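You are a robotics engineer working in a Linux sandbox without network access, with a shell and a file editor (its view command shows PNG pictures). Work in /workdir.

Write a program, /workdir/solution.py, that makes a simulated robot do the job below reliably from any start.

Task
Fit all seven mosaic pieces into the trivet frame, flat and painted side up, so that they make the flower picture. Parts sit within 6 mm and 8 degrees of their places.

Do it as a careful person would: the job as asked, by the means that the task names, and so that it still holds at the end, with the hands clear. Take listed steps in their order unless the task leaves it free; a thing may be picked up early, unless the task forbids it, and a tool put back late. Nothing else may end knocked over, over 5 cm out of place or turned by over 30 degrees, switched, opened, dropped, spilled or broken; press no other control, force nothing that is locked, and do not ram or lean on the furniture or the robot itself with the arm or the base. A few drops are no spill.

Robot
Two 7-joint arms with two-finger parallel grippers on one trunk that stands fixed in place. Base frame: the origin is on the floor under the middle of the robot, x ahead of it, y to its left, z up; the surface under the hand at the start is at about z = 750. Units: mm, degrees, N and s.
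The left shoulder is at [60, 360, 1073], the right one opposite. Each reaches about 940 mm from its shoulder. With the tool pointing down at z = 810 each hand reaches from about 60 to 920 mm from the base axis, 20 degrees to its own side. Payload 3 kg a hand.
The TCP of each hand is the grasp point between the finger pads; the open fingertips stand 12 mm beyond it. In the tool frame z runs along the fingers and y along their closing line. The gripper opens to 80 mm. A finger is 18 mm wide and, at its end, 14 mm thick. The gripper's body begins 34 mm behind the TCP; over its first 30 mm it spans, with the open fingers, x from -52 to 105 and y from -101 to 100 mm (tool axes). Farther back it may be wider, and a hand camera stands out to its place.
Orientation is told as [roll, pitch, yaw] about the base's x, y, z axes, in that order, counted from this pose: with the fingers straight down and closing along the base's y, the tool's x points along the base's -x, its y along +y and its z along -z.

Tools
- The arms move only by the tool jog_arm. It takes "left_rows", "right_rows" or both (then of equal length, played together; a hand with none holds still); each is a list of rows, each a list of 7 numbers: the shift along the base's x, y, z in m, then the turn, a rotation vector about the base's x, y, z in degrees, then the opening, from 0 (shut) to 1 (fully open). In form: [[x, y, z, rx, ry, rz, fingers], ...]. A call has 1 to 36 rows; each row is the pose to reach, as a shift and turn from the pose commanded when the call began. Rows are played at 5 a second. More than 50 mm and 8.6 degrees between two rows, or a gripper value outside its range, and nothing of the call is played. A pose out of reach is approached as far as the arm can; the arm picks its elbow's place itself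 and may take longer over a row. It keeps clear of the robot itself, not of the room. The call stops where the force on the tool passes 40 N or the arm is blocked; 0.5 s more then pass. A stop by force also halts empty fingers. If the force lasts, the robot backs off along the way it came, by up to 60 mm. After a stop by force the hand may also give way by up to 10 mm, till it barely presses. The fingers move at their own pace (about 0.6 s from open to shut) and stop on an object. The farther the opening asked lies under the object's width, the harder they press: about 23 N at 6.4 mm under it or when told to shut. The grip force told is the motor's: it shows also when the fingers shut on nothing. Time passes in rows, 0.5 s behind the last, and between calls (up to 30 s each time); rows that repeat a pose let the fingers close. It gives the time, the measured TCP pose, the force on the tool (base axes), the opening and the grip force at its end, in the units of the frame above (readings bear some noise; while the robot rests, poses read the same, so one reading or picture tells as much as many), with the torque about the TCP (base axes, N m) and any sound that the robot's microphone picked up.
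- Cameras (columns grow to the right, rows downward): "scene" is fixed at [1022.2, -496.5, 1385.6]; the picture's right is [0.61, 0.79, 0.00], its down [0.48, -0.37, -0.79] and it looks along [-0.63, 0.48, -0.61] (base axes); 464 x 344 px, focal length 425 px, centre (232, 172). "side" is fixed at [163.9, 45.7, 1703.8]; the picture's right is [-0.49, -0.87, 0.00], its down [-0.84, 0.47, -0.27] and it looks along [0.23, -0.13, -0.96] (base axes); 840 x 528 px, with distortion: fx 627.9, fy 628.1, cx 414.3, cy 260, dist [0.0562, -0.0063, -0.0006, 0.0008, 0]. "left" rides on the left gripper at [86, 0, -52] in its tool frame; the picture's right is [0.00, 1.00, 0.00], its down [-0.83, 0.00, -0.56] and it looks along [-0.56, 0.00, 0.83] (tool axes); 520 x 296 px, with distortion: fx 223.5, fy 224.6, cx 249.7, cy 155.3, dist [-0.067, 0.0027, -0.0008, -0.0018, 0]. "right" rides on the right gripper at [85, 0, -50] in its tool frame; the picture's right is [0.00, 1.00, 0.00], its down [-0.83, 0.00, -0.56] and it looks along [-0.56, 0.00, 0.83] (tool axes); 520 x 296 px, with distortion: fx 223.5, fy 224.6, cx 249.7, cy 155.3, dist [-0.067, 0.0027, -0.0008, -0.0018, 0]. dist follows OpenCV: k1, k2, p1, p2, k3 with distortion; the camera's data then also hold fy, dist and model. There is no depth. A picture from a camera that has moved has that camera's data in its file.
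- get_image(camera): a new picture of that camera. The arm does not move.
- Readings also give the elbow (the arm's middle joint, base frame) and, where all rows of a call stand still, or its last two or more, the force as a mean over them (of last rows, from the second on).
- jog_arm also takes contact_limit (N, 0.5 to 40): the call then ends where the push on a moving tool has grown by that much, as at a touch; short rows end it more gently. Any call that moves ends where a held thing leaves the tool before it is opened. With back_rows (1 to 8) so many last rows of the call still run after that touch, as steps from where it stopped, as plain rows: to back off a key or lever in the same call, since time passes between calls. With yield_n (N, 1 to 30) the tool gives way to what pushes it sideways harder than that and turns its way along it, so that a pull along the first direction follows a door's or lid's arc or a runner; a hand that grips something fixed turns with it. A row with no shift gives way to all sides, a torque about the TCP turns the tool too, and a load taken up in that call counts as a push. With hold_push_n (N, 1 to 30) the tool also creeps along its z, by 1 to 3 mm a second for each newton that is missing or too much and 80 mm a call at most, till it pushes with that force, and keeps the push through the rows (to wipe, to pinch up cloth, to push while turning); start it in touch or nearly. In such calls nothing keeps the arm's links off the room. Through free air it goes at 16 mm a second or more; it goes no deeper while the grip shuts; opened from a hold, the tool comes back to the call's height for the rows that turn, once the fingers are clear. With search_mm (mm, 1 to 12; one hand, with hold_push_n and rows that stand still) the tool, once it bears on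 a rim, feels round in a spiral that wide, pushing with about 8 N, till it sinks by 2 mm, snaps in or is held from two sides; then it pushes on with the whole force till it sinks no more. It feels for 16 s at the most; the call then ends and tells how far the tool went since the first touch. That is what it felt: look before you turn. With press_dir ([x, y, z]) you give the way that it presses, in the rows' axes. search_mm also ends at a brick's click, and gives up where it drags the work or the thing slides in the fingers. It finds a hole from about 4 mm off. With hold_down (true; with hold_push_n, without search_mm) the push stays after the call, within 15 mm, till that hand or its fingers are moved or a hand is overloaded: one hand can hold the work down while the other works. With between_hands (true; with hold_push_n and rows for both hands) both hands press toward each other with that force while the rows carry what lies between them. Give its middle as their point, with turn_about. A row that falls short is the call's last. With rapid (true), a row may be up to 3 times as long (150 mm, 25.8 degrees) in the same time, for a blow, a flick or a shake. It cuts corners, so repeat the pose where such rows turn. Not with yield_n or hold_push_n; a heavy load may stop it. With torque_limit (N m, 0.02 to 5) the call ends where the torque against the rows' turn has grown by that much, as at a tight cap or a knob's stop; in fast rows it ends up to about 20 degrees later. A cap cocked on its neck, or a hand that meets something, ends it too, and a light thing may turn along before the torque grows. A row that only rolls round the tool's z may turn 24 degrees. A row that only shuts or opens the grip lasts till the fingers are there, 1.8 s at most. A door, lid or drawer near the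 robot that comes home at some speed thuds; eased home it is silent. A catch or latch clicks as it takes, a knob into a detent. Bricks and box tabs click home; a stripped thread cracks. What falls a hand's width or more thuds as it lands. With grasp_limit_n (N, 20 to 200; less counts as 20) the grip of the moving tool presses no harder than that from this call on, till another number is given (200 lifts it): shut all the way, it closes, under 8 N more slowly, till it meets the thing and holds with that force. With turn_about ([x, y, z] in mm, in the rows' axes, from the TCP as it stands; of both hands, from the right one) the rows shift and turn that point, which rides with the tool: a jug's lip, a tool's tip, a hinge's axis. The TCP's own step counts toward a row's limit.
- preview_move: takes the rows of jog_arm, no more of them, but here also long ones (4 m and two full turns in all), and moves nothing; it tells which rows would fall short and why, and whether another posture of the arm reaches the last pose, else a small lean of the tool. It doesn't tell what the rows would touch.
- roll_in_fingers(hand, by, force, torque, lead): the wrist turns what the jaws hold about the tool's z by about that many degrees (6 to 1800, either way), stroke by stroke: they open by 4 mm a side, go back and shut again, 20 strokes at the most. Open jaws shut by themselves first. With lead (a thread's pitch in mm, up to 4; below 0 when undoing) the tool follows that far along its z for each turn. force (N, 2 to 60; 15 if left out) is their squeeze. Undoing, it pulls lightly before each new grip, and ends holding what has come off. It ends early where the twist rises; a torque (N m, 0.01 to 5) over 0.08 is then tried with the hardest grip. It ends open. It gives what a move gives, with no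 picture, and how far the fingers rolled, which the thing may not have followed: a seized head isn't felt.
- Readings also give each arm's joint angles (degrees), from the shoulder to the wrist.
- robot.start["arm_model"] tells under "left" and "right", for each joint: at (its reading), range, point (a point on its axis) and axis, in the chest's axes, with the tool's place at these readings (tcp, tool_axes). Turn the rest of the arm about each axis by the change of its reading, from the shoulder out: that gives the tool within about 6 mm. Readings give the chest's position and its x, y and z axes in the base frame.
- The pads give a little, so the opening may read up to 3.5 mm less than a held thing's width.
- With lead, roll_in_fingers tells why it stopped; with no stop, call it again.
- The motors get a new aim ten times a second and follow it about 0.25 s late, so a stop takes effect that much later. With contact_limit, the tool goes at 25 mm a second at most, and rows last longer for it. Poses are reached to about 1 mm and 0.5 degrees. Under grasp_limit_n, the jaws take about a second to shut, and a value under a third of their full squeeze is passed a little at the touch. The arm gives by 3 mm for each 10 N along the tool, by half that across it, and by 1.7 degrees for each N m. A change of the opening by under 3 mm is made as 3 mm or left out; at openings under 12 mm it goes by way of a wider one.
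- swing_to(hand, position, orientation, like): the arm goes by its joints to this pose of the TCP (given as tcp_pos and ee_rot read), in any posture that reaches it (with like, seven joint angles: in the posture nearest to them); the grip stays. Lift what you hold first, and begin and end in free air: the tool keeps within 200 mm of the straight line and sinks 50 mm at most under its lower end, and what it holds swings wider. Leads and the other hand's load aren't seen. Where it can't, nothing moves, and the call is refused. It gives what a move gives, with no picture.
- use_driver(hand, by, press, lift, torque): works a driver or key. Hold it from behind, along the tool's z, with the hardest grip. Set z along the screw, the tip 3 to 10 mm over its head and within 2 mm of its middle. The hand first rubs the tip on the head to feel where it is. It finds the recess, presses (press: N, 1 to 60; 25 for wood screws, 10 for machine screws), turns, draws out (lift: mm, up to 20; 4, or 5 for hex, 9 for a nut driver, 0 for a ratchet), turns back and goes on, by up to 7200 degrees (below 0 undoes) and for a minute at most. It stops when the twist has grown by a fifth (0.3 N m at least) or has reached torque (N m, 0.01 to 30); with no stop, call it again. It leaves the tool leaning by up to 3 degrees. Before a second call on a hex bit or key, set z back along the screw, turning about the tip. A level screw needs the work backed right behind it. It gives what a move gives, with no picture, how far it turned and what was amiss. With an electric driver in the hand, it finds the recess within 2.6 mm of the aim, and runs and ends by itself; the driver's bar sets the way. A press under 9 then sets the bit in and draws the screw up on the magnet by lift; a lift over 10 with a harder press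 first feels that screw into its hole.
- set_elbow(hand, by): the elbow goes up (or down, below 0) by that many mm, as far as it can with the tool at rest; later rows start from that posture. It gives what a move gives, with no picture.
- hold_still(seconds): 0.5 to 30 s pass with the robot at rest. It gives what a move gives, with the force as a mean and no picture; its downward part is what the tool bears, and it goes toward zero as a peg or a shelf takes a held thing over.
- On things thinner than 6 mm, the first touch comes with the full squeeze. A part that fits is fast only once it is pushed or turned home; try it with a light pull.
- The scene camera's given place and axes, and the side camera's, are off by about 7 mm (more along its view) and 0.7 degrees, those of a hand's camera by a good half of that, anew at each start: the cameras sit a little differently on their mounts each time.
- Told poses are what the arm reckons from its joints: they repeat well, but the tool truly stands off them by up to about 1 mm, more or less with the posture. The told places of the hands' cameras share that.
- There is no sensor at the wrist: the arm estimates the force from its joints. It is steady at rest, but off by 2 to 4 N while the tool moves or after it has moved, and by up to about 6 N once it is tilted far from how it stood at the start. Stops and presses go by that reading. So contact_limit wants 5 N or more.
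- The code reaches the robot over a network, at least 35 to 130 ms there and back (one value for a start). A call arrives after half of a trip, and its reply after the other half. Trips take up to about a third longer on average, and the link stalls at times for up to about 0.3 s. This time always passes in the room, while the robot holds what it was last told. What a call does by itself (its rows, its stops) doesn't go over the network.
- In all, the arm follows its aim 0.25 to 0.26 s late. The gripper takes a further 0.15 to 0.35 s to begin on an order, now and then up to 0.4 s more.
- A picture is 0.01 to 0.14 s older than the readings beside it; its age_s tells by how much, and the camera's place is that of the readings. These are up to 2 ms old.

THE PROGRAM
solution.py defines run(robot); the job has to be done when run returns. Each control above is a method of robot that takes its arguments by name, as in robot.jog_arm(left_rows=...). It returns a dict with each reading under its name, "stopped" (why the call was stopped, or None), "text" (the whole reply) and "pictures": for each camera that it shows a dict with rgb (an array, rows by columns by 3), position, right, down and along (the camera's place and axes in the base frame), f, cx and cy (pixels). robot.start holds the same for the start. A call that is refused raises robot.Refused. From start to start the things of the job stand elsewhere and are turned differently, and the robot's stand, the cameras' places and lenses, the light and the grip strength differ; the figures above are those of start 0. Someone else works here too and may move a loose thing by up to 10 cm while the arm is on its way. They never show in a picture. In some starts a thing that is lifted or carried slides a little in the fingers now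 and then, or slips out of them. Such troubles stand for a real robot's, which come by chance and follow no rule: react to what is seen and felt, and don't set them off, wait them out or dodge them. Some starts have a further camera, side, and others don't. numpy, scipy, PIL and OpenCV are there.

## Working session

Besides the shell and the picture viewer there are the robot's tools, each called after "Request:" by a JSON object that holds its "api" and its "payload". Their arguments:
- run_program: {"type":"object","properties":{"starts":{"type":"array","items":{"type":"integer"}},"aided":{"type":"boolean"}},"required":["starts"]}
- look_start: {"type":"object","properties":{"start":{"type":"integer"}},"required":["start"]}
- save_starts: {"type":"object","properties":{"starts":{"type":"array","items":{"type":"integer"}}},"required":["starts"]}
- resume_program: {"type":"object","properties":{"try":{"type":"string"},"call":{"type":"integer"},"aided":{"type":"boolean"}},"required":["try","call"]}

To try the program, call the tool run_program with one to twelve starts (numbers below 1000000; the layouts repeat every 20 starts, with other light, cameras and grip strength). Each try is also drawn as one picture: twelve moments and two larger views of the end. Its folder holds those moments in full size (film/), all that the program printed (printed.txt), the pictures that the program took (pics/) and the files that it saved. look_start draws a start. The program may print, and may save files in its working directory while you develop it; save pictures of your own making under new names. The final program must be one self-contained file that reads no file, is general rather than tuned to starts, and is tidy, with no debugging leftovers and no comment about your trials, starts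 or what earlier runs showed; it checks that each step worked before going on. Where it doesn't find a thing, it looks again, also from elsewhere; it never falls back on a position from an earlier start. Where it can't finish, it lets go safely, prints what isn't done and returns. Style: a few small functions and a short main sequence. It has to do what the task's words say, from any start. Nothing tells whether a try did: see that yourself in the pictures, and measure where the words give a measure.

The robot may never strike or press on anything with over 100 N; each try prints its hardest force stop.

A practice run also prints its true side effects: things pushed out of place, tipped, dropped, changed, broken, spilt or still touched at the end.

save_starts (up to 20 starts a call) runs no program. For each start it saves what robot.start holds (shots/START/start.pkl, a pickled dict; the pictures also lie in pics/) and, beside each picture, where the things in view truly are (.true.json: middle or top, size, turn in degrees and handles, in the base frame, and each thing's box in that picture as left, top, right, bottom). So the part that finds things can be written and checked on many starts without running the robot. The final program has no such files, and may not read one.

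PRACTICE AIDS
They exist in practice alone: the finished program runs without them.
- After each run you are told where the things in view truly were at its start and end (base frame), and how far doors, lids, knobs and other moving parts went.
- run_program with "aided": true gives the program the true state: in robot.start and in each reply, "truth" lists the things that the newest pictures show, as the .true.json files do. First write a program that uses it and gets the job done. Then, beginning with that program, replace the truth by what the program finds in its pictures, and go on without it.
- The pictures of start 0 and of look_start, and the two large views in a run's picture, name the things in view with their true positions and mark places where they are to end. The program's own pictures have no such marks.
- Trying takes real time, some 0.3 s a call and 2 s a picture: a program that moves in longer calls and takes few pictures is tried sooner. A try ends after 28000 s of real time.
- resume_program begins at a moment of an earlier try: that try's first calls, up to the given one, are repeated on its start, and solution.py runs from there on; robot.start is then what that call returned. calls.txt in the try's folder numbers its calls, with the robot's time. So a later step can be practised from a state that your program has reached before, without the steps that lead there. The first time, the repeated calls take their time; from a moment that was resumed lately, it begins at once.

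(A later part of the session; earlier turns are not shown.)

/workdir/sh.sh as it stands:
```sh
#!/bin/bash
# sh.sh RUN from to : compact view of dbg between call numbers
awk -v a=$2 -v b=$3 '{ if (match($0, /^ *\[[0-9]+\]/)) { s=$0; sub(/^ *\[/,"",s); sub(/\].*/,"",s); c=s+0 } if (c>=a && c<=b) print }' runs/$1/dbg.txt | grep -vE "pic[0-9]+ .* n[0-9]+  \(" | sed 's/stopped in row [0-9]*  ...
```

```bash
cd /workdir && grep -h -- "    -> " runs/02[01]_*/dbg.txt runs/018_*/dbg.txt | cut -c1-140 | head -150
```

```text
    -> (757.6,293.0,762.5 yaw 65.8 tilt 1.1) NOT SEATED [-43.2 298.   -7.5  -1.1   1.  141.2]
    -> (748.0,33.1,769.8 yaw -75.8 tilt 0.4) seated [ 0.  -2.1 -0.2 -0.4  0.2 -1.7]
    -> (748.7,39.4,770.4 yaw -74.3 tilt 1.0) seated [ 0.6  1.8  0.4 -0.8  0.5 -0.2]
    -> (694.5,-64.6,769.9 yaw -73.8 tilt 0.7) seated [-1.1 -2.7 -0.1 -0.5  0.5 -0. ]
    -> (761.8,-53.1,770.2 yaw -73.5 tilt 0.2) seated [ 1.3 -0.9  0.2 -0.1 -0.1 -0.1]
    -> (673.3,-32.9,778.5 yaw -68.3 tilt 15.3) NOT SEATED [-19.  -60.1   8.5 -14.2  -5.6   6.3]
    -> (757.5,292.8,762.4 yaw 65.7 tilt 1.0) NOT SEATED [-16.  302.   -7.6  -0.8   1.  140.4]
    -> (680.1,-11.3,772.5 yaw -70.3 tilt 4.7) NOT SEATED [-13.6 -37.2   2.5  -1.1   4.6   2.7]
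    -> (757.3,293.2,762.5 yaw 65.5 tilt 1.3) NOT SEATED [-18.7 301.5  -7.5  -0.1   1.7 138.5]
    -> (690.6,24.1,769.7 yaw -72.8 tilt 0.8) seated [ 0.9 -2.1 -0.3 -0.6 -0.5  0.1]
    -> (690.1,24.0,769.4 yaw -73.1 tilt 1.4) seated [ 1.  -2.3 -0.6 -0.8  1.2 -0.6]
    -> (746.4,32.4,770.1 yaw -72.7 tilt 0.7) seated [-0.1  1.1  0.1 -0.5  0.4 -0. ]
    -> (745.8,30.5,770.1 yaw -73.0 tilt 0.8) seated [-0.8 -2.1  0.1 -0.6  0.5 -0.2]
    -> (747.3,33.7,770.0 yaw -72.7 tilt 0.5) seated [ 0.   1.3 -0.  -0.5  0.3  0.1]
    -> (685.0,24.6,771.1 yaw -72.8 tilt 0.8) seated [-2.3  0.8  1.1  0.3  0.7  0.1]
    -> (767.5,-8.9,770.0 yaw -73.6 tilt 1.4) seated [ 0.3  1.   0.   1.3  0.6 -0.1]
    -> (662.5,-34.9,780.3 yaw -77.1 tilt 6.1) NOT SEATED [ -7.5 -21.9  10.3  -5.3  -3.   -3.3]
    -> (666.9,-13.5,769.2 yaw -73.2 tilt 1.0) seated [-1.1 -0.2 -0.8 -0.4  0.9  0.6]
    -> (717.2,-17.9,770.7 yaw -72.4 tilt 0.1) seated [-0.1 -0.3  0.7  0.1 -0.1 -0.1]
    -> (691.2,141.0,761.9 yaw -148.6 tilt 0.5) NOT SEATED [-63.5 176.8  -8.1   0.5  -0.2 -54.9]
    -> (748.6,19.1,769.6 yaw -93.7 tilt 0.2) seated [ 1.4  1.2 -0.4  0.2  0.1  0.1]
    -> (666.0,-58.9,769.9 yaw -95.3 tilt 0.3) seated [-0.2  0.5 -0.1 -0.2 -0.2 -1.2]
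    -> (665.1,-59.2,769.6 yaw -94.5 tilt 0.6) seated [-0.3  3.5 -0.4  0.4 -0.5 -0.6]
    -> (691.0,140.8,762.1 yaw -148.4 tilt 0.1) NOT SEATED [-63.7 176.4  -7.9  -0.    0.1 -54.5]
    -> (729.7,-72.5,770.2 yaw -94.2 tilt 0.1) seated [ 0.9 -1.2  0.2 -0.  -0.1 -0.1]
    -> (657.5,-113.7,768.4 yaw -65.6 tilt 22.6) NOT SEATED [ -31.9 -142.4   -1.6   20.5  -10.    28.1]
    -> (687.3,22.8,772.4 yaw -91.0 tilt 3.8) NOT SEATED [-2.3 -6.4  2.4  1.1  3.6  3.1]
    -> (691.1,140.9,762.3 yaw -148.6 tilt 0.5) NOT SEATED [-62.9 173.2  -7.7   0.6  -0.  -54.5]
    -> (687.3,27.3,770.8 yaw -93.9 tilt 0.8) seated [-2.2  1.4  0.8  0.6  0.5  0.2]
    -> (753.6,-34.8,770.0 yaw -93.8 tilt 0.6) seated [ 1.2 -0.3 -0.  -0.3  0.5  0. ]
    -> (659.9,-2.2,769.4 yaw -94.4 tilt 0.9) seated [ 1.  -0.3 -0.6 -0.9  0.3 -0.4]
    -> (705.0,-24.5,777.9 yaw -93.9 tilt 16.5) NOT SEATED [ 0.7 -1.9  7.9 -2.8 16.3 -0.2]
    -> (704.9,-23.6,770.0 yaw -93.8 tilt 0.2) seated [ 0.4 -0.3  0.  -0.1  0.1 -0. ]
    -> (562.5,-221.0,763.8 yaw -67.5 tilt 1.5) NOT SEATED [  -7.8 -213.6   -6.2    0.3    1.5    7.9]
    -> (656.7,188.3,763.3 yaw -167.5 tilt 3.7) NOT SEATED [  5.6 233.2  -6.7  -0.2  -4.2 -92.1]
    -> (632.4,5.7,770.0 yaw -75.9 tilt 0.6) seated [ 1.3  2.5 -0.   0.6  0.1 -0.2]
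    -> (562.5,-221.1,763.4 yaw -67.5 tilt 1.2) NOT SEATED [ -10.4 -216.9   -6.6    0.3    1.2    8.2]
    -> (578.9,-90.9,770.0 yaw -79.6 tilt 0.0) seated [ 1.5  4.9  0.  -0.   0.  -4. ]
    -> (656.7,188.2,763.1 yaw -167.5 tilt 4.3) NOT SEATED [  3.1 230.3  -6.9  -0.3  -4.8 -91.9]
    -> (575.5,-98.0,770.0 yaw -75.6 tilt 0.4) seated [-1.5 -2.   0.  -0.3  0.2  0. ]
    -> (641.5,-88.1,769.6 yaw -75.4 tilt 0.9) seated [ 1.5 -0.6 -0.4  0.6  0.7 -0. ]
    -> (568.9,-76.6,782.1 yaw -72.9 tilt 0.6) NOT SEATED [ -1.1 -69.   12.1   0.3   0.5   2.4]
    -> (571.2,-5.4,769.7 yaw -75.7 tilt 0.9) seated [-2.   1.2 -0.3 -0.2  0.9 -0.4]
    -> (653.6,-42.8,770.0 yaw -75.2 tilt 0.2) seated [ 1.   0.6 -0.  -0.  -0.2 -0.1]
    -> (553.5,-43.7,770.4 yaw -75.6 tilt 0.8) seated [ 0.4  0.8  0.4  0.7  0.5 -0.5]
    -> (601.5,-57.3,779.0 yaw -78.8 tilt 18.0) NOT SEATED [  0.3  -7.    9.  -17.9  -1.5  -3.9]
    -> (603.9,-49.5,770.1 yaw -75.0 tilt 0.5) seated [ 0.4 -0.4  0.1 -0.2  0.4 -0.3]
    -> (603.3,-49.8,769.9 yaw -75.1 tilt 0.8) seated [ 2.1  0.3 -0.1 -0.1  0.7 -0.2]
    -> (667.9,167.4,770.1 yaw -84.9 tilt 0.1) seated [ 1.4  1.7  0.1 -0.1  0.1 -0.3]
    -> (598.8,79.9,770.0 yaw -85.5 tilt 0.5) seated [-0.8  6.  -0.   0.5  0.1 -1.5]
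    -> (596.4,75.4,769.6 yaw -84.6 tilt 0.3) seated [-1.5 -1.5 -0.4 -0.2  0.2  0.1]
    -> (664.2,73.7,769.7 yaw -84.4 tilt 0.6) seated [ 2.9 -1.  -0.3  0.6 -0.  -0.1]
    -> (602.1,154.9,771.9 yaw -90.7 tilt 4.1) NOT SEATED [-5.8 -9.6  1.9  0.8  4.  -6.8]
    -> (606.2,166.3,770.0 yaw -84.3 tilt 0.2) seated [-1.5  1.8  0.   0.2  0.1  0.1]
    -> (680.1,117.8,769.8 yaw -84.6 tilt 1.6) seated [ 0.1  0.4 -0.2  0.9 -1.3  0.2]
    -> (580.0,132.6,769.1 yaw -84.7 tilt 0.6) seated [-1.7  0.3 -0.9  0.5 -0.4 -0.6]
    -> (629.0,119.3,770.0 yaw -84.3 tilt 0.9) seated [-0.9 -0.1 -0.   0.4  0.8 -0. ]
    -> (726.4,218.5,769.5 yaw -79.3 tilt 0.5) seated [ 1.1  2.2 -0.5  0.4 -0.3  0. ]
    -> (666.4,120.0,770.0 yaw -79.5 tilt 0.5) seated [-1.2 -0.9  0.   0.5  0.  -0.2]
    -> (730.1,132.6,776.2 yaw -76.9 tilt 8.3) NOT SEATED [-0.7  8.4  6.2 -2.1  8.   2.6]
    -> (732.4,126.2,770.6 yaw -79.3 tilt 0.6) seated [ 0.8 -0.7  0.6  0.   0.6 -0.2]
    -> (665.6,209.6,773.7 yaw -79.4 tilt 4.4) NOT SEATED [-1.  -3.   3.7  0.9  4.4 -0.2]
    -> (666.0,212.4,769.3 yaw -79.4 tilt 0.2) seated [-0.6  1.6 -0.7  0.   0.2 -0.2]
    -> (746.0,171.2,769.6 yaw -79.1 tilt 1.0) seated [ 1.1  1.6 -0.4  0.3 -0.9  0.1]
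    -> (645.7,176.3,769.3 yaw -79.0 tilt 0.7) seated [-1.4 -0.2 -0.7  0.6 -0.3 -0.1]
    -> (695.9,167.0,769.6 yaw -79.1 tilt 1.3) seated [ 0.9 -0.3 -0.4  1.1  0.8  0. ]
    -> (470.8,248.2,763.1 yaw 35.0 tilt 1.5) NOT SEATED [-201.8  264.3   -6.9    1.9    0.3  132.5]
    -> (671.7,38.8,769.7 yaw -97.4 tilt 0.4) seated [ 1.7  2.2 -0.3  0.3  0.2  0.2]
    -> (578.0,-24.0,772.1 yaw -98.0 tilt 4.9) NOT SEATED [-4.3 13.2  2.1  0.5  4.9 -0.1]
    -> (470.6,248.3,763.1 yaw 35.0 tilt 1.5) NOT SEATED [-202.6  264.7   -6.9    1.8    0.5  132.9]
    -> (581.3,-37.9,770.0 yaw -97.9 tilt 0.6) seated [-1.4 -1.8  0.  -0.5  0.3 -0.1]
    -> (646.4,-54.1,770.6 yaw -97.7 tilt 1.0) seated [ 0.2 -1.8  0.6 -0.6  0.7 -0.2]
    -> (554.5,7.7,777.7 yaw -65.2 tilt 13.2) NOT SEATED [-57.9 -39.2   7.7 -13.3  -1.9  32.1]
    -> (470.7,248.2,763.0 yaw 34.9 tilt 1.6) NOT SEATED [-202.4  266.5   -7.     2.     0.3  132.4]
    -> (612.0,47.2,770.6 yaw -96.3 tilt 0.1) seated [-0.1 -0.3  0.6  0.1  0.   1.1]
    -> (671.3,-15.9,770.4 yaw -96.2 tilt 2.5) seated [-1.3  1.   0.4  0.9 -2.3  1.1]
    -> (674.9,-16.7,770.2 yaw -97.2 tilt 2.1) seated [ 1.1  0.4  0.2  0.1 -2.1 -0. ]
    -> (585.8,6.1,778.3 yaw -109.0 tilt 12.2) NOT SEATED [  5.9 -13.7   8.3 -11.9  -2.6 -12.5]
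    -> (580.0,19.8,769.6 yaw -97.3 tilt 0.1) seated [-1.1  1.2 -0.4  0.1  0.  -0.4]
    -> (626.1,-4.4,769.5 yaw -97.2 tilt 0.6) seated [ 0.2 -0.6 -0.5 -0.5 -0.3 -0. ]
    -> (687.8,246.8,762.3 yaw -139.5 tilt 0.5) NOT SEATED [-55.1 227.1  -7.7  -0.3  -0.4 -60. ]
    -> (722.9,72.1,769.5 yaw -79.2 tilt 0.6) seated [ 1.   1.8 -0.5 -0.2  0.5  0.3]
    -> (656.6,-13.1,772.1 yaw -84.3 tilt 4.6) NOT SEATED [-4.6 11.4  2.1 -1.3  4.4 -5.3]
    -> (688.2,247.0,762.4 yaw -139.5 tilt 0.8) NOT SEATED [-52.3 222.3  -7.6  -0.4  -0.7 -60.4]
    -> (659.8,-25.6,769.7 yaw -79.2 tilt 0.5) seated [-1.8 -1.9 -0.3 -0.3  0.4 -0. ]
    -> (727.7,-20.1,770.1 yaw -79.0 tilt 0.4) seated [ 1.3 -1.6  0.1 -0.3  0.2 -0.1]
    -> (653.2,42.3,771.5 yaw -92.5 tilt 3.8) NOT SEATED [-12.  -21.9   1.5   0.2   3.8 -13.7]
    -> (688.1,247.0,762.1 yaw -139.3 tilt 0.4) NOT SEATED [-55.5 225.1  -7.9  -0.   -0.4 -60.6]
    -> (661.6,67.1,769.3 yaw -79.0 tilt 0.9) seated [-1.3  1.8 -0.7  0.2  0.9 -0.1]
    -> (741.5,23.4,769.8 yaw -78.7 tilt 0.4) seated [ 0.8 -0.1 -0.2 -0.3  0.3 -0.1]
    -> (656.1,-14.9,782.0 yaw -56.1 tilt 0.3) NOT SEATED [ 12.5 -41.8  12.   -0.3   0.2  22.4]
    -> (640.7,29.5,769.7 yaw -78.4 tilt 0.4) seated [-1.1  0.2 -0.3 -0.4  0.   0.1]
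    -> (690.2,20.4,770.0 yaw -78.6 tilt 0.7) seated [-0.4  0.  -0.   0.6  0.3  0. ]
    -> (787.4,104.3,769.6 yaw -95.9 tilt 0.3) seated [ 1.6  1.3 -0.4 -0.3 -0.1  0.1]
    -> (702.8,72.4,772.1 yaw -95.9 tilt 4.7) NOT SEATED [ 1.7 45.   2.1  0.5  4.7  0. ]
    -> (699.6,26.4,770.0 yaw -95.7 tilt 0.5) seated [-2.  -1.6 -0.  -0.1  0.5 -0.6]
    -> (765.3,13.0,770.5 yaw -95.3 tilt 0.3) seated [ 0.6 -1.8  0.5 -0.1  0.3  0.1]
    -> (727.9,113.6,769.8 yaw -95.2 tilt 0.8) seated [-1.3  1.8 -0.2  0.8 -0.1 -0.1]
    -> (789.4,49.7,769.6 yaw -95.3 tilt 2.4) seated [-2.4  0.2 -0.4  2.2 -0.8  0.3]
    -> (698.5,82.6,769.8 yaw -94.6 tilt 0.2) seated [ 0.6 -0.3 -0.2 -0.2  0.1  1.2]
    -> (742.4,61.4,769.8 yaw -95.8 tilt 0.2) seated [-0.2  0.3 -0.2 -0.1  0.2 -0.4]
    -> (560.2,378.8,762.4 yaw -68.4 tilt 0.8) NOT SEATED [-149.8  266.4   -7.6    0.8   -0.    26.3]
    -> (707.8,167.0,769.3 yaw -95.0 tilt 0.5) seated [ 2.2  1.  -0.7 -0.3 -0.3 -0.1]
    -> (633.1,132.9,772.3 yaw -119.8 tilt 4.4) NOT SEATED [ 10.8  42.4   2.3  -1.9   4.  -24.9]
    -> (560.1,378.5,762.2 yaw -68.4 tilt 0.8) NOT SEATED [-151.8  262.3   -7.8    0.8   -0.1   26.4]
    -> (624.3,89.3,769.3 yaw -95.2 tilt 0.5) seated [-1.5 -0.4 -0.7  0.3 -0.4 -0.2]
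    -> (690.2,77.6,770.0 yaw -95.6 tilt 0.4) seated [ 2.4 -0.2 -0.  -0.4 -0.  -0.6]
    -> (627.3,173.6,773.4 yaw -75.3 tilt 10.0) NOT SEATED [-22.5  -3.2   3.4   9.6   2.9  19.6]
    -> (560.3,378.2,762.5 yaw -68.5 tilt 0.7) NOT SEATED [-153.   263.9   -7.5    0.7    0.    26.5]
    -> (650.3,178.0,769.7 yaw -95.2 tilt 0.8) seated [-1.3  1.  -0.3 -0.7  0.5 -0.3]
    -> (716.1,115.2,769.8 yaw -95.4 tilt 0.3) seated [ 2.2  0.1 -0.2  0.3  0.2 -0.1]
    -> (619.4,147.6,769.9 yaw -94.9 tilt 0.7) seated [-1.7  0.9 -0.1  0.1 -0.7 -0.1]
    -> (666.3,126.2,770.1 yaw -95.1 tilt 0.6) seated [ 0.1  0.4  0.1  0.5 -0.4 -0. ]
    -> (680.6,189.8,763.7 yaw -6.6 tilt 2.2) NOT SEATED [-186.4  269.2   -6.3    0.    -2.3   67.7]
    -> (801.8,-41.8,769.7 yaw -74.2 tilt 0.4) seated [ 0.6  1.8 -0.3  0.3 -0.3 -0. ]
    -> (749.4,-146.2,769.6 yaw -74.0 tilt 0.0) seated [-1.  -1.9 -0.4 -0.   0.   0.1]
    -> (797.7,-112.2,776.5 yaw -85.4 tilt 15.2) NOT SEATED [-16.7  21.1   6.5 -14.    6.1 -11.5]
    -> (680.6,189.6,763.6 yaw -6.6 tilt 2.4) NOT SEATED [-143.6  278.6   -6.4    0.4   -2.5   67.2]
    -> (770.6,-97.8,770.7 yaw -90.5 tilt 0.6) seated [-44.3  36.3   0.7   0.2   0.6 -16.5]
    -> (770.8,-97.9,770.8 yaw -90.5 tilt 0.5) seated [-44.   36.2   0.8  -0.1   0.5 -16.5]
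    -> (762.8,-89.3,770.9 yaw -90.5 tilt 0.5) seated [-51.7  44.9   0.9   0.3   0.4 -16.5]
    -> (762.8,-89.3,770.8 yaw -90.5 tilt 0.9) seated [-51.8  44.9   0.8   0.5   0.7 -16.5]
    -> (759.0,-87.0,769.9 yaw -78.1 tilt 0.4) seated [-54.9  46.5  -0.1   0.1   0.4  -4.3]
    -> (680.0,189.9,763.4 yaw -6.6 tilt 2.7) NOT SEATED [-143.7  279.1   -6.6    0.1   -2.9   67.3]
    -> (816.1,-135.0,769.5 yaw -73.7 tilt 0.5) seated [ 2.4 -0.5 -0.5 -0.1 -0.5  0.2]
    -> (741.3,-54.5,771.1 yaw -74.0 tilt 1.9) seated [-3.1  0.6  1.1  1.   1.7  0. ]
    -> (822.8,-90.1,770.0 yaw -72.1 tilt 0.8) seated [-0.8 -0.6  0.  -0.7 -0.4  1.6]
    -> (732.8,-100.2,777.4 yaw -28.2 tilt 19.1) NOT SEATED [  8.8  -6.7   7.4 -17.3   9.3  45. ]
    -> (723.2,-95.0,769.4 yaw -74.1 tilt 0.2) seated [-1.2 -1.4 -0.6 -0.   0.2 -0.4]
    -> (774.0,-98.6,769.4 yaw -74.2 tilt 0.5) seated [ 0.4 -0.7 -0.6  0.2 -0.5 -0.3]
    -> (629.2,138.7,762.5 yaw 28.9 tilt 0.4) NOT SEATED [ -7.5 147.8  -7.5   0.4   0.3 117.5]
    -> (629.8,47.4,770.0 yaw -87.1 tilt 0.6) seated [ 2.   1.9 -0.   0.5 -0.3 -0.1]
    -> (554.1,-42.3,769.7 yaw -87.0 tilt 0.3) seated [-1.8 -2.2 -0.3 -0.3  0.1 -0.1]
    -> (620.8,-47.2,770.1 yaw -88.6 tilt 0.3) seated [ 1.4 -0.9  0.1  0.3  0.  -0.3]
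    -> (568.8,47.5,770.2 yaw -87.9 tilt 0.2) seated [-0.8  0.2  0.2 -0.2  0.1  0.4]
    -> (638.4,30.0,782.5 yaw -59.3 tilt 0.1) NOT SEATED [ 0.7 38.  12.5 -0.1  0.1 29.1]
    -> (642.6,-5.2,770.3 yaw -86.9 tilt 0.5) seated [ 2.3  0.2  0.3  0.4 -0.3  0. ]
    -> (548.0,-32.7,781.7 yaw -102.8 tilt 0.1) NOT SEATED [  6.9 -49.1  11.7  -0.1   0.1 -16.2]
    -> (541.9,14.3,769.7 yaw -88.3 tilt 0.3) seated [-1.5 -0.  -0.3 -0.3 -0.1 -0. ]
    -> (591.7,-2.6,770.5 yaw -86.4 tilt 0.0) seated [ 2.6 -3.6  0.5  0.   0.   0.2]
    -> (744.2,61.8,770.2 yaw -64.4 tilt 0.3) seated [ 0.8  1.9  0.2 -0.2 -0.1 -0.2]
    -> (710.7,-49.5,769.9 yaw -64.5 tilt 0.0) seated [-0.5 -1.7 -0.1 -0.  -0.  -0. ]
    -> (773.8,-25.8,770.0 yaw -64.2 tilt 0.4) seated [ 2.3  0.1 -0.  -0.1  0.4  0.1]
    -> (773.7,-26.1,770.2 yaw -64.5 tilt 0.6) seated [-0.1 -0.9  0.2  0.4  0.4 -0.5]
    -> (711.0,-50.3,770.2 yaw -64.3 tilt 0.3) seated [-1.2 -2.5  0.2 -0.1  0.3 -0.4]
    -> (745.7,62.2,770.9 yaw -64.3 tilt 0.2) seated [ 1.2  2.7  0.9  0.2  0.  -0. ]
    -> (694.0,7.3,772.1 yaw -92.9 tilt 0.2) NOT SEATED [  6.4 -32.4   2.1  -0.1  -0.1 -28.6]
    -> (693.2,6.5,769.7 yaw -93.1 tilt 0.5) seated [  3.7 -35.   -0.3  -0.1   0.5 -29.2]
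    -> (773.2,-25.3,770.0 yaw -64.7 tilt 0.4) seated [-1.1 -0.8  0.  -0.4 -0.1 -0.8]
    -> (711.5,-48.5,771.0 yaw -64.4 tilt 0.4) seated [-1.1 -1.1  1.  -0.4  0.  -0.5]
```

```bash
cd /workdir && head -60 runs/021_start101/dbg.txt | cut -c1-170; grep -h CALIB runs/02[01]_*/dbg.txt runs/018_*/dbg.txt | awk '{print $2,$3,$4,$5,$6,$7,$8,$9}' | column -t
```

```text
    pic0 two dots      0.99/0.96 n336  (575.9,134.7,756.2 yaw 97.5 tilt 0.7)
    pic0 three dots    1.00/0.99 n348  (588.8,300.7,756.9 yaw -0.3 tilt 0.7)
    pic0 side petals   0.98/0.96 n346  (595.7,208.2,760.1 yaw -76.0 tilt 1.6)
    pic0 leaves        0.74/0.64 n219  (593.2,208.6,765.8 yaw 102.9 tilt 8.4)
    pic0 top petals    0.62/0.62 n191  (591.4,209.3,769.5 yaw -164.8 tilt 9.4)
    pic0 stem          0.63/0.61 n204  (603.6,209.8,764.5 yaw 13.3 tilt 5.4)
    pic1 trivet frame  0.75/0.75 n242  (728.3,7.1,760.0 yaw -64.7 tilt 0.6)
    pic1 two dots      1.00/1.00 n231  (575.1,136.9,756.8 yaw 97.8 tilt 1.6)
    pic1 three dots    0.99/0.99 n347  (587.5,303.0,754.2 yaw -0.8 tilt 1.3)
    pic1 side petals   0.99/0.98 n349  (597.1,209.8,758.3 yaw -76.0 tilt 3.1)
    pic1 leaves        0.75/0.66 n221  (593.2,208.9,758.4 yaw 103.8 tilt 5.9)
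    pic1 top petals    0.98/0.98 n300  (785.2,279.1,754.3 yaw -25.9 tilt 3.6)
    pic1 stem          0.79/0.89 n255  (777.8,272.7,776.8 yaw 163.5 tilt 19.7)
    [7] stop: stopped in row 17 (left hand): the force on the tool changed by as much as was asked; the  [ 0.2 -0.4  7.8 -0.   0.1  0.1] [-1.3, -0.5, 0.0] w 0.0
    [7] ease [ 0.2 -0.4  7.8 -0.   0.1  0.1] F [-1.3, -0.5, 0.0] w 0.0
    pic2 two dots      0.98/0.96 n335 [ 0.7 -2.3 -5.2 -0.2  0.1 -0.2] (575.9,134.6,756.8 yaw 97.6 tilt 0.2)
    pic3 two dots      1.00/0.99 n340 [ 0.1  0.  -5.5  0.1  0.1 -0.2] (575.2,136.9,756.5 yaw 97.6 tilt 0.1)
    pic4 two dots      0.97/0.94 n331 [ 0.3 -2.8 -5.7 -0.1  0.  -0.2] (575.4,134.1,756.3 yaw 97.7 tilt 0.1)
    pic5 two dots      0.98/0.96 n334 [-1.8 -4.  -5.5 -0.  -0.1 -0.2] (573.3,132.9,756.5 yaw 97.6 tilt 0.1)
CALIB left -0.2 [-1.11, -0.51, -5.79, 0.14, 0.22, -0.04]
    pic6 side petals   0.62/0.65 n210  (671.4,-300.0,772.0 yaw -97.3 tilt 9.1)
    pic6 leaves        0.99/0.98 n278  (678.5,-304.5,761.6 yaw 84.9 tilt 1.0)
    pic6 top petals    0.65/0.74 n199  (624.9,-187.3,743.3 yaw -53.0 tilt 29.2)
    pic6 stem          0.98/0.96 n317  (614.0,-187.4,762.4 yaw 140.5 tilt 0.2)
    pic6 flower centre 0.86/0.89 n264  (586.8,-297.9,762.8 yaw -23.8 tilt 0.4)
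    pic7 trivet frame  0.98/0.98 n318  (725.0,8.5,762.4 yaw -63.9 tilt 0.3)
    pic7 two dots      0.51/0.64 n175  (674.5,-302.6,754.9 yaw 79.7 tilt 11.9)
    pic7 side petals   0.62/0.64 n219  (679.6,-304.6,762.5 yaw -89.6 tilt 15.7)
    pic7 leaves        0.97/0.94 n287  (677.5,-305.6,760.3 yaw 84.9 tilt 0.7)
    pic7 top petals    0.69/0.83 n212  (619.1,-190.2,790.4 yaw -47.5 tilt 37.9)
    pic7 stem          0.98/0.96 n317  (613.2,-187.9,763.6 yaw 140.6 tilt 3.1)
    pic7 flower centre 0.94/0.87 n275  (585.9,-299.1,760.9 yaw -23.5 tilt 0.5)
    [23] stop: stopped in row 16 (right hand): the force on the tool changed by as much as was asked; the [ 0.2 -0.   6.8  0.   0.1  0. ] [-0.5, 1.5, 0.5] w 0.0
    [23] ease [ 0.2 -0.   6.8  0.   0.1  0. ] F [-0.5, 1.5, 0.5] w 0.0
    pic8 leaves        0.99/0.98 n293 [-1.1 -1.1 -0.8  0.   0.  -0.1] (677.1,-305.4,761.2 yaw 84.8 tilt 0.0)
    pic9 leaves        0.98/0.96 n290 [ 0.5  0.1  0.  -0.   0.1  0.1] (678.7,-304.3,762.0 yaw 85.0 tilt 0.1)
    pic10 leaves        0.98/0.96 n290 [-1.1 -1.8 -0.1  0.1  0.  -0. ] (677.1,-306.2,761.9 yaw 84.9 tilt 0.1)
    pic11 leaves        0.98/0.96 n290 [-0.  -4.1 -0.4 -0.1 -0.1 -0.1] (678.1,-308.5,761.6 yaw 84.8 tilt 0.1)
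CALIB right -1.2 [-1.55, 0.74, 1.39, -0.2, -0.05, 0.17]
    pic12 two dots      0.99/0.96 n336  (573.5,134.9,761.4 yaw 97.3 tilt 0.8)
    pic12 three dots    1.00/0.99 n335  (586.0,301.1,762.5 yaw -0.1 tilt 0.6)
    pic12 side petals   0.98/0.96 n346  (593.8,208.5,764.4 yaw -75.9 tilt 1.3)
    pic12 leaves        0.74/0.64 n219  (592.8,208.9,767.6 yaw 103.3 tilt 6.8)
    pic12 top petals    0.61/0.60 n188  (589.5,209.6,773.9 yaw -164.8 tilt 10.0)
    pic12 stem          0.63/0.61 n205  (600.4,209.9,771.8 yaw 13.1 tilt 9.8)
    pic13 trivet frame  1.00/1.00 n323  (726.1,3.8,761.7 yaw 25.5 tilt 0.1)
    pic13 two dots      1.00/1.00 n227  (572.7,136.1,763.4 yaw 97.6 tilt 1.4)
    pic13 three dots    1.00/0.99 n348  (584.9,302.4,761.2 yaw -0.5 tilt 0.9)
    pic13 side petals   0.99/0.99 n350  (594.4,209.2,764.1 yaw -75.9 tilt 2.5)
    pic13 leaves        0.74/0.66 n220  (590.2,208.3,763.7 yaw 104.0 tilt 3.9)
    pic13 top petals    0.98/0.98 n300  (782.5,278.8,760.9 yaw -25.6 tilt 3.4)
    pic13 stem          0.80/0.92 n257  (775.6,272.7,781.9 yaw 163.4 tilt 19.5)
    pic14 side petals   0.60/0.64 n211  (622.8,-194.3,757.5 yaw 53.4 tilt 14.6)
    pic14 leaves        0.98/0.96 n233  (679.9,-307.0,763.2 yaw 84.4 tilt 0.6)
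    pic14 top petals    0.61/0.61 n188  (626.8,-190.8,745.9 yaw -45.4 tilt 15.0)
    pic14 stem          0.98/0.95 n315  (616.1,-189.7,763.2 yaw 140.3 tilt 0.2)
    pic14 flower centre 0.89/0.83 n267  (589.0,-300.4,762.6 yaw -23.7 tilt 0.3)
    pic15 trivet frame  0.98/0.98 n318  (727.7,6.8,762.5 yaw -154.1 tilt 0.3)
    pic15 side petals   0.63/0.66 n222  (681.3,-305.9,763.3 yaw -89.5 tilt 15.6)
    pic15 leaves        0.96/0.92 n284  (679.2,-307.0,760.6 yaw 84.9 tilt 0.4)bash: column: command not found
```

```bash
cd /workdir && ./sh.sh 021_start101 60 1000 | grep -E "EXAMINE|->|GRASP|LAID|!!!|pic[0-9]+ |ease" | head -170 | cut -c1-150
```

```text
    [60] ease [-0.3  0.3  1.3 -0.3  0.1  0.3] F [-1.7, 0.1, 0.5] w 62.3
[62] EXAMINE two dots
    pic19 two dots      1.00/1.00 n341 [ 0.4 -0.4 -0.4  0.1 -0.2 -0.4] (744.2,61.8,770.2 yaw -64.4 tilt 0.3)
    -> (744.2,61.8,770.2 yaw -64.4 tilt 0.3) seated [ 0.8  1.9  0.2 -0.2 -0.1 -0.2]
    pic20 trivet frame  1.00/1.00 n265 [ 0.8  2.1  0.1 -0.2  0.1 -0.3] (728.3,6.9,762.1 yaw -64.5 tilt 0.2)
    pic20 two dots      1.00/1.00 n341 [ 0.7  1.  -0.5 -0.1  0.   0.1] (744.9,62.7,769.5 yaw -64.3 tilt 0.1)
    LAID two d[-0.7  0.8  0.3] strays []
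[66] t=133.5 GRASP three dots left cost 1.9 w 60.2 grip (3.6,-3.6,6.5 yaw 44.9 tilt 0.0) to place
    pic21 three dots    0.99/0.99 n347 [ 0.7 -1.1  0.1  0.1  0.   0.1] (585.7,301.0,762.1 yaw -0.4 tilt 0.1)
    [71] ease [ 0.3 -0.5  0.1 -0.   0.   0. ] F [-2.0, 0.9, 0.1] w 68.0
    pic22 three dots    0.99/0.98 n325 [-0.3 -0.7  0.6  0.   0.  -0.3] (710.5,-48.5,790.9 yaw -64.8 tilt 0.2)
    [77] ease [-0.1  0.1 -0.2 -0.1 -0.2 -0.3] F [-1.9, 0.7, 0.2] w 59.3
    [78] ease [ 0.4  0.5 -0.1  0.   0.3 -0.3] F [-1.8, 0.2, -0.4] w 59.3
    [79] ease [ 0.  -0.1 -0.1  0.   0.3 -0.3] F [-2.3, 0.7, 0.3] w 59.3
    [80] ease [ 0.6  0.5 -0.2  0.   0.3  0.2] F [-1.2, 1.6, 0.6] w 59.3
    [81] ease [ 0.3  0.1  1.8  0.  -0.3  0.1] F [0.2, 0.8, 3.8] w 59.3
[83] EXAMINE three dots
    pic23 three dots    1.00/0.99 n348 [-0.1  0.3 -1.2 -0.   0.3 -0.1] (710.7,-49.5,769.9 yaw -64.5 tilt 0.0)
    -> (710.7,-49.5,769.9 yaw -64.5 tilt 0.0) seated [-0.5 -1.7 -0.1 -0.  -0.  -0. ]
    pic24 trivet frame  1.00/1.00 n204 [-1.1 -0.7  0.3 -0.  -0.1 -0. ] (727.8,6.1,762.3 yaw -64.6 tilt 0.1)
    pic24 three dots    0.99/0.98 n344 [-0.7 -0.2 -0.2 -0.   0.   0. ] (709.9,-49.7,769.8 yaw -64.5 tilt 0.0)
    pic24 two dots      1.00/1.00 n341 [ 0.  -0.2  0.   0.  -0.   0. ] (744.4,61.7,770.0 yaw -64.2 tilt 0.0)
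    LAID three[ 1.  -0.6  0.1] two d[-0.5  0.7  0.3] strays []
[87] t=167.1 GRASP side petals left cost 19.6 w 44.1 grip (-4.9,0.0,6.5 yaw -90.0 tilt 0.0) to (642.8,109.1,762.0 yaw 90.0 tilt 0.0)
    pic25 side petals   0.99/0.98 n349 [ 0.3 -0.6  0.1  0.  -0.1  0.2] (594.1,208.7,762.1 yaw -75.7 tilt 0.1)
    [92] ease [ 0.2 -0.   0.1  0.1  0.1  0.3] F [-1.7, 0.5, -0.3] w 52.1
!!! The left hand didn't get there: the held thing left the tool; the commanded pose is now the measured one.
    pic30 trivet frame  1.00/1.00 n690 [ 1.5  0.   0.1  0.1 -0.1  0.2] (727.9,5.9,762.1 yaw -64.2 tilt 0.1)
    pic30 three dots    1.00/1.00 n349 [ 0.  -0.2 -0.3 -0.  -0.  -0.1] (710.4,-50.1,769.7 yaw -64.2 tilt 0.0)
    pic30 two dots      1.00/1.00 n341 [ 0.   0.   0.   0.1 -0.1 -0. ] (744.3,61.7,770.0 yaw -63.9 tilt 0.1)
    LAID three[ 1.  -0.7 -0. ] two d[-0.7  0.7  0.3] strays []
[109] t=216.8 GRASP side petals right cost 12.2 w 44.1 grip (-4.9,0.0,6.5 yaw 90.0 tilt 0.0) to place
    pic31 side petals   1.00/1.00 n352 [ 1.4 -0.5  0.1  0.1  0.  -0.3] (636.0,121.7,762.1 yaw 54.3 tilt 0.1)
    [114] ease [-0.   0.2  0.2  0.  -0.  -0.2] F [-0.1, 1.6, 0.7] w 51.7
!!! The right hand didn't get there: the held thing left the tool; the commanded pose is now the measured one.
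    pic36 trivet frame  0.99/1.00 n686 [ 1.4  0.4 -0.   0.1 -0.1  0.3] (728.2,5.5,762.0 yaw -64.3 tilt 0.1)
    pic36 three dots    0.99/0.99 n346 [-0.  -0.  -0.2 -0.  -0.   0. ] (710.6,-50.4,769.8 yaw -64.3 tilt 0.0)
    pic36 two dots      1.00/1.00 n340 [-0.  -0.   0.   0.1 -0.1  0. ] (744.5,61.4,770.0 yaw -63.9 tilt 0.1)
    LAID three[ 1.  -0.7 -0. ] two d[-0.7  0.7  0.3] strays []
[131] t=268.1 GRASP side petals right cost 23.6 w 44.1 grip (-4.9,0.0,6.5 yaw -90.0 tilt 0.0) to place
    pic37 side petals   1.00/1.00 n352 [ 0.9 -0.5  0.4  0.1  0.3 -0.2] (637.7,118.8,762.4 yaw 55.7 tilt 0.3)
    [135] ease [-0.1  0.5  0.4 -0.3 -0.1  0. ] F [-0.3, 1.0, -0.2] w 52.1
    pic38 side petals   0.92/0.77 n301 [ 1.5 -0.8  0.  -0.1  0.5  0. ] (773.9,-28.2,789.6 yaw -64.3 tilt 0.3)
    [142] ease [-0.2 -0.1 -0.   0.1  0.2 -0.1] F [-0.4, 0.3, 0.9] w 43.3
    [143] ease [-0.3  0.3 -0.3  0.  -0.1  0.3] F [-0.1, 0.2, -1.0] w 43.3
    [144] ease [-0.4 -0.2  0.2  0.  -0.1  0.3] F [-0.3, 0.6, -1.5] w 43.3
    [145] ease [-0.1 -0.1 -0.  -0.  -0.   0.3] F [-2.8, 1.0, -0.3] w 43.3
    [146] ease [-0.  -0.   1.2 -0.  -0.   0.3] F [-1.3, 1.5, 1.1] w 43.3
[148] EXAMINE side petals
    pic39 side petals   0.95/0.87 n334 [ 0.1  0.9 -0.5 -0.1  0.4 -0.2] (773.8,-25.8,770.0 yaw -64.2 tilt 0.4)
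    -> (773.8,-25.8,770.0 yaw -64.2 tilt 0.4) seated [ 2.3  0.1 -0.  -0.1  0.4  0.1]
    pic40 trivet frame  1.00/1.00 n688 [ 1.5 -0.9 -0.2 -0.2  0.3  0.2] (728.7,5.5,761.8 yaw -64.1 tilt 0.3)
    pic40 side petals   0.98/0.95 n345 [ 0.5 -1.  -0.2  0.   0.1 -0. ] (774.4,-26.8,769.8 yaw -64.2 tilt 0.1)
    pic40 three dots    0.99/0.99 n347 [ 0.1  0.2  0.4 -0.1  0.1  0.2] (711.3,-50.3,770.4 yaw -63.9 tilt 0.1)
    pic40 two dots      1.00/1.00 n340 [ 0.  -0.  -0.4 -0.1  0.  -0. ] (744.9,61.4,769.6 yaw -63.8 tilt 0.1)
    LAID side [ 0.6  1.  -0.1] three[ 0.9 -0.6  0.2] two d[-0.7  0.7  0.3] strays []
[152] t=298.7 GRASP leaves right cost 2.1 w 43.9 grip (4.6,0.0,6.5 yaw 90.0 tilt 0.0) to place
    pic41 leaves        0.98/0.96 n290 [-2.1  1.1  0.1  0.2  0.3  0.3] (678.8,-306.1,762.1 yaw 84.7 tilt 0.3)
    [156] ease [-0.1  0.1  0.1 -0.2  0.   0.2] F [0.3, 1.7, 0.0] w 52.1
!!! The right hand didn't get there: the held thing left the tool; the commanded pose is now the measured one.
    pic46 trivet frame  0.99/0.98 n1034 [ 1.8  2.   3.   0.1 -0.4  0.4] (729.2,6.9,765.0 yaw -64.0 tilt 0.4)
    pic46 side petals   0.95/0.88 n335 [ 0.8 -0.6  1.8 -0.1 -0.4  0. ] (775.7,-25.8,771.8 yaw -64.0 tilt 0.4)
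    pic46 three dots    0.99/0.97 n345 [ 0.  -0.8  1.7 -0.2 -0.  -0.2] (712.0,-49.7,771.7 yaw -63.9 tilt 0.2)
    pic46 two dots      0.99/0.99 n339 [ 0.3  0.3  2.3  0.2 -0.3  0.1] (745.5,63.2,772.3 yaw -63.6 tilt 0.4)
    LAID strays ['two dots', 'side petals', 'three dots']
[174] t=343.5 GRASP two dots left cost 15.8 w 63.3 grip (-2.6,2.2,6.5 yaw 50.0 tilt 0.0) to (682.8,129.1,762.0 yaw -150.0 tilt 0.0)
    pic47 two dots      0.99/0.99 n339 [-0.7 -2.  -2.2  0.   0.2 -0.4] (744.8,61.1,770.1 yaw -63.9 tilt 0.2)
    [179] ease [ 0.3 -0.2 -0.1  0.1 -0.2 -0.2] F [-2.3, 0.2, -0.5] w 71.8
    pic48 two dots      0.97/0.99 n317 [ 0.   0.1  0.5 -0.2  0.  -0.1] (682.9,129.3,792.8 yaw -150.0 tilt 0.2)
    [184] ease [-0.1  0.3  1.7 -0.3 -0.1 -0.1] F [-2.0, 0.0, 2.1] w 62.3
    pic49 two dots      1.00/1.00 n341 [ 3.3 -0.9 -0.3  0.1 -0.2  0.7] (686.0,128.5,762.5 yaw -149.4 tilt 0.3)
[187] EXAMINE side petals
    pic50 side petals   0.98/0.95 n345 [-2.  -0.3 -1.6  0.5  0.8 -0.4] (773.7,-26.1,770.2 yaw -64.5 tilt 0.6)
    -> (773.7,-26.1,770.2 yaw -64.5 tilt 0.6) seated [-0.1 -0.9  0.2  0.4  0.4 -0.5]
[189] EXAMINE three dots
    pic51 three dots    1.00/0.99 n348 [-1.  -0.6 -1.5  0.1  0.3 -0.4] (711.0,-50.3,770.2 yaw -64.3 tilt 0.3)
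    -> (711.0,-50.3,770.2 yaw -64.3 tilt 0.3) seated [-1.2 -2.5  0.2 -0.1  0.3 -0.4]
    pic52 trivet frame  1.00/1.00 n203 [-0.5 -1.3  0.3 -0.1  0.  -0.3] (728.7,5.6,762.3 yaw -64.3 tilt 0.1)
    pic52 side petals   0.99/0.98 n349 [ 0.2 -0.5  0.1 -0.  -0.  -0.1] (773.9,-26.6,770.1 yaw -64.5 tilt 0.0)
    pic52 three dots    0.99/0.99 n347 [-0.1  0.4  0.2 -0.1  0.   0.1] (710.9,-49.9,770.2 yaw -64.2 tilt 0.1)
    LAID side [ 0.3  0.8 -0.3] three[ 0.5 -0.8  0. ] strays []
[193] t=374.8 GRASP two dots left cost 1.5 w 63.3 grip (-2.6,2.2,6.5 yaw 50.0 tilt 0.0) to place
    pic53 two dots      1.00/1.00 n341 [-0.1  0.1  0.  -0.1  0.1 -0.1] (685.9,128.6,762.5 yaw -149.5 tilt 0.3)
    [197] ease [ 0.2  0.1 -0.3 -0.1  0.  -0.3] F [-1.1, -0.6, -0.1] w 71.1
    pic54 two dots      0.95/0.90 n312 [ 0.4 -0.1  0.   0.1 -0.1  0.3] (745.2,60.6,790.1 yaw -64.1 tilt 0.2)
    [203] ease [ 0.1 -0.1  0.2  0.1 -0.1  0.1] F [-0.8, 0.3, -0.6] w 62.3
    [204] ease [-0.4 -0.3 -0.2  0.1 -0.1  0.1] F [-0.8, -0.1, -1.1] w 62.3
    [205] ease [-0.4 -0.3  0.3  0.1 -0.1  0.1] F [-1.3, -0.1, -1.2] w 62.3
    [206] ease [ 0.2 -0.5 -0.2 -0.2  0.2  0.1] F [-1.3, -0.8, -0.2] w 62.3
    [207] ease [ 0.1 -0.1  1.4 -0.1  0.2  0.1] F [-1.9, 0.2, 0.5] w 62.3
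[209] EXAMINE two dots
    pic55 two dots      0.91/0.79 n312 [ 0.3  0.7  0.2  0.3 -0.1 -0.2] (745.7,62.2,770.9 yaw -64.3 tilt 0.2)
    -> (745.7,62.2,770.9 yaw -64.3 tilt 0.2) seated [ 1.2  2.7  0.9  0.2  0.  -0. ]
    pic56 trivet frame  0.99/0.96 n691 [ 0.1  1.4 -0.1  0.   0.  -0. ] (728.6,6.0,761.9 yaw -64.3 tilt 0.0)
    pic56 two dots      1.00/1.00 n341 [-0.7 -0.  -0.1  0.  -0.   0.1] (745.0,62.2,769.9 yaw -64.3 tilt 0.0)
    pic56 side petals   0.98/0.95 n344 [-0.   0.  -0.1  0.  -0.  -0.1] (773.8,-26.3,769.9 yaw -64.7 tilt 0.0)
    pic56 three dots    0.99/0.97 n345 [ 0.  -0.  -0.1  0.   0.  -0. ] (710.7,-49.5,769.9 yaw -64.3 tilt 0.0)
    LAID two d[-1.   0.9  0.1] side [ 0.3  0.8 -0.4] three[ 0.5 -0.8  0. ] strays []
[213] t=401.7 GRASP leaves right cost 10.6 w 43.9 grip (4.6,0.0,6.5 yaw -90.0 tilt 0.0) to place
    pic57 leaves        0.98/0.96 n290 [-2.2  0.1  2.9  0.1 -0.2 -0. ] (682.6,-307.1,764.9 yaw 83.8 tilt 0.2)
    [218] ease [-0.   0.3 -0.1 -0.3 -0.1  0.2] F [0.1, 1.1, -0.2] w 52.1
!!! The right hand didn't get there: the held thing left the tool; the commanded pose is now the measured one.
[236] EXAMINE leaves
    pic62 leaves        1.00/0.99 n295 [2.4 3.5 4.8 0.2 0.5 0.2] (694.0,7.3,772.1 yaw -92.9 tilt 0.2)
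    -> (694.0,7.3,772.1 yaw -92.9 tilt 0.2) NOT SEATED [  6.4 -32.4   2.1  -0.1  -0.1 -28.6]
    pic63 trivet frame  0.99/0.98 n1034 [ 2.2  2.   3.3  0.  -0.4  0.3] (729.7,7.4,765.3 yaw -63.9 tilt 0.4)
    pic63 two dots      0.99/0.99 n339 [ 0.3  0.3  2.4  0.2 -0.3 -0. ] (745.9,64.1,772.4 yaw -63.9 tilt 0.4)
    pic63 side petals   0.93/0.82 n327 [ 0.9 -0.7  1.8 -0.1 -0.4  0.2] (776.0,-25.2,771.8 yaw -64.1 tilt 0.4)
    pic63 three dots    0.99/0.97 n345 [ 0.  -0.8  1.8 -0.2 -0.1 -0.1] (712.2,-49.0,771.8 yaw -64.0 tilt 0.3)
    LAID strays ['two dots', 'leaves', 'side petals', 'three dots']
[240] t=460.3 GRASP two dots left cost 18.3 w 55.8 grip (0.0,-0.7,6.5 yaw 0.0 tilt 0.0) to (682.8,129.1,762.0 yaw 30.0 tilt 0.0)
    pic64 two dots      0.98/0.99 n334 [-0.8 -2.8 -2.5 -0.8  0.3 -0.6] (745.1,61.3,769.9 yaw -64.4 tilt 0.6)
    [245] ease [-0.1  0.2  0.3 -0.1 -0.1 -0.3] F [-2.0, 0.8, -0.4] w 63.8
    pic65 two dots      0.98/0.95 n299 [ 0.  -0.5  0.7  0.3  0.5  0.1] (682.8,128.4,793.0 yaw 29.9 tilt 0.6)
    [250] ease [ 0.4 -0.1  1.7 -0.1  0.1 -0.1] F [-1.3, -0.2, 1.3] w 54.7
    pic66 two dots      1.00/1.00 n341 [-1.1  1.7 -0.9  0.2 -0.1 -0.6] (682.0,130.7,761.9 yaw 29.3 tilt 0.1)
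[253] EXAMINE leaves
    pic67 leaves        0.99/0.98 n293 [-0.8 -0.8 -2.4  0.2  0.6 -0.3] (693.2,6.5,769.7 yaw -93.1 tilt 0.5)
    -> (693.2,6.5,769.7 yaw -93.1 tilt 0.5) seated [  3.7 -35.   -0.3  -0.1   0.5 -29.2]
[255] EXAMINE side petals
    pic68 side petals   0.97/0.93 n342 [-2.8 -0.1 -1.8 -0.3  0.3 -0.5] (773.2,-25.3,770.0 yaw -64.7 tilt 0.4)
    -> (773.2,-25.3,770.0 yaw -64.7 tilt 0.4) seated [-1.1 -0.8  0.  -0.4 -0.1 -0.8]
[258] EXAMINE three dots
    pic69 three dots    0.99/0.98 n346 [-0.7  0.5 -0.8 -0.2  0.1 -0.4] (711.5,-48.5,771.0 yaw -64.4 tilt 0.4)
    -> (711.5,-48.5,771.0 yaw -64.4 tilt 0.4) seated [-1.1 -1.1  1.  -0.4  0.  -0.5]
    pic70 trivet frame  0.99/0.99 n182 [-1.2 -1.1 -0.1 -0.1  0.  -0.6] (728.5,6.4,761.9 yaw -64.5 tilt 0.1)
    pic70 leaves        1.00/1.00 n296 [-0.8 -0.1 -0.1  0.  -0.  -0.2] (692.5,6.3,769.9 yaw -93.4 tilt 0.0)
    pic70 side petals   0.97/0.93 n343 [ 0.6 -0.8 -0.1  0.  -0.  -0. ] (773.8,-26.1,769.9 yaw -64.7 tilt 0.0)
    pic70 three dots    1.00/0.99 n348 [-0.8 -0.7  0.4 -0.1  0.1 -0.1] (710.7,-49.1,770.4 yaw -64.4 tilt 0.1)
    LAID side [ 0.5  0.9 -0.2] three[ 0.7 -0.5  0. ] strays ['leaves']
[262] t=497.5 GRASP leaves left cost 20.0 w 54.9 grip (-1.0,9.2,6.5 yaw 46.6 tilt 0.0) to (602.8,-10.9,762.0 yaw -150.0 tilt 0.0)
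    pic71 leaves        0.99/0.99 n294 [ 0.9 -0.8 -0.1 -0.2 -0.1 -0. ] (693.4,5.6,769.7 yaw -93.4 tilt 0.2)
    [267] ease [-0.1  0.1 -0.8  0.2 -0.1  0. ] F [-1.5, -1.2, -0.5] w 62.7
    pic72 leaves        1.00/1.00 n281 [-0.4  0.6  0.6 -0.1 -0.2  0.1] (602.1,-10.1,790.8 yaw -149.8 tilt 0.1)
    [272] ease [-0.1 -0.4  1.6 -0.1  0.  -0.2] F [-2.0, 0.9, -0.5] w 54.0
    pic73 leaves        1.00/0.99 n295 [ 0.2  0.2 -0.6  0.1 -0.  -0.3] (603.0,-11.1,762.0 yaw -150.6 tilt 0.0)
    pic74 trivet frame  0.99/0.98 n696 [ 0.3 -0.   0.4 -0.1  0.   0. ] (728.7,6.4,762.4 yaw -64.5 tilt 0.1)
    pic74 side petals   0.99/0.97 n348 [ 0.1 -0.   0.3 -0.  -0.  -0. ] (774.1,-26.2,770.3 yaw -64.7 tilt 0.0)
    pic74 three dots    1.00/0.99 n348 [-0.  -0.1  0.4 -0.1  0.1 -0. ] (711.0,-49.2,770.4 yaw -64.4 tilt 0.1)
    LAID side [ 0.6  1.  -0.2] three[ 0.8 -0.6  0. ] strays []
[277] t=521.2 GRASP two dots left cost 3.5 w 63.3 grip (-2.6,2.2,6.5 yaw -130.0 tilt 0.0) to place
    pic75 two dots      1.00/0.99 n340 [-0.7 -1.   0.6 -0.2 -0.2  0.2] (681.4,129.7,762.5 yaw 29.5 tilt 0.3)
    [281] ease [ 0.1  0.3  0.5 -0.2  0.  -0. ] F [-2.6, 0.2, -0.2] w 71.1
    pic76 two dots      0.96/0.90 n311 [ 1.1  0.1 -1.1 -1.7 -4.1  0. ] (746.4,61.5,788.8 yaw -64.2 tilt 4.6)
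    [287] ease [ 0.1 -0.1  0.  -0.2 -0.1 -0.1] F [-0.5, 0.1, -0.6] w 62.3
    [288] ease [ 0.3 -0.3 -0.3 -0.2 -0.1 -0.1] F [-0.6, 0.5, -1.0] w 62.3
    [289] ease [ 0.1 -0.1 -0.7 -0.2 -0.1 -0.1] F [-1.1, 0.7, -0.9] w 62.3
    [290] ease [-0.2 -0.5  0.5 -0.2 -0.1 -0.1] F [-1.5, -1.6, -0.9] w 62.3
    [291] ease [ 0.1 -0.1  1.5  0.   0.1 -0. ] F [-2.3, 0.4, 2.3] w 62.3
[293] EXAMINE two dots
    pic77 two dots      1.00/1.00 n341 [ 0.1 -1.2 -0.5 -0.3 -0.2 -0.5] (745.2,61.7,770.4 yaw -64.9 tilt 0.3)
    -> (745.2,61.7,770.4 yaw -64.9 tilt 0.3) seated [ 0.9  0.9  0.4 -0.3 -0.  -0.6]
    pic78 trivet frame  0.99/0.97 n692 [ 0.9  1.7 -0.  -0.1  0.1 -0.2] (729.2,7.7,762.0 yaw -64.6 tilt 0.2)
    pic78 two dots      1.00/1.00 n340 [ 0.9  0.9 -0.5 -0.1 -0.  -0. ] (746.1,62.6,769.5 yaw -65.0 tilt 0.1)
    pic78 side petals   0.98/0.96 n346 [-0.   0.  -0.1  0.  -0.  -0.1] (774.5,-24.9,769.9 yaw -64.9 tilt 0.0)
    pic78 three dots    1.00/0.99 n348 [ 0.1  0.1  0.3 -0.1  0.1 -0.1] (711.4,-47.8,770.3 yaw -64.6 tilt 0.1)
    LAID two d[ 0.2  0.7 -0.4] side [ 0.5  1.  -0.3] three[ 0.8 -0.5 -0.1] strays []
[297] t=547.8 GRASP leaves left cost 0.4 w 43.9 grip (4.6,0.0,6.5 yaw 90.0 tilt 0.0) to place
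    pic79 leaves        0.96/0.97 n284 [ 0.3  0.1  0.4  0.1 -0.2  0.1] (603.2,-11.0,762.3 yaw -150.4 tilt 0.3)
    [301] ease [ 0.2 -0.  -0.2  0.1 -0.   0.1] F [-1.9, 0.6, -0.3] w 52.1
    pic80 leaves        0.90/0.79 n246 [-0.5 -0.1 -3.3 -0.2  1.2 -0.4] (689.2,41.8,786.6 yaw -65.5 tilt 1.2)
    [307] ease [ 0.   0.2 -0.1 -0.1  0.1  0. ] F [-2.4, 0.6, -0.2] w 42.9
    [308] ease [ 0.1  0.3 -0.3 -0.1  0.1 -0.1] F [-2.5, 0.7, -0.5] w 42.9
    [309] ease [ 0.3  0.3  0.  -0.1  0.1 -0.1] F [-1.6, 0.9, -0.9] w 42.9
    [310] ease [ 0.9 -0.1  0.5 -0.1  0.1 -0.1] F [-0.1, 1.2, -0.6] w 42.9
    [311] ease [ 0.2 -0.3  1.  -0.   0.  -0.1] F [0.3, 0.0, 1.5] w 42.9
[313] EXAMINE leaves
    pic81 leaves        1.00/1.00 n296 [-0.3 -0.3 -0.8  0.1  0.  -0.1] (687.7,41.3,769.5 yaw -64.6 tilt 0.1)
    -> (687.7,41.3,769.5 yaw -64.6 tilt 0.1) seated [-2.2  0.1 -0.5  0.1  0.1 -0.2]
    pic82 trivet frame  0.99/0.98 n1015 [-1.9  0.5 -0.7  0.   0.2  0.1] (727.8,7.3,761.3 yaw -64.3 tilt 0.2)
```

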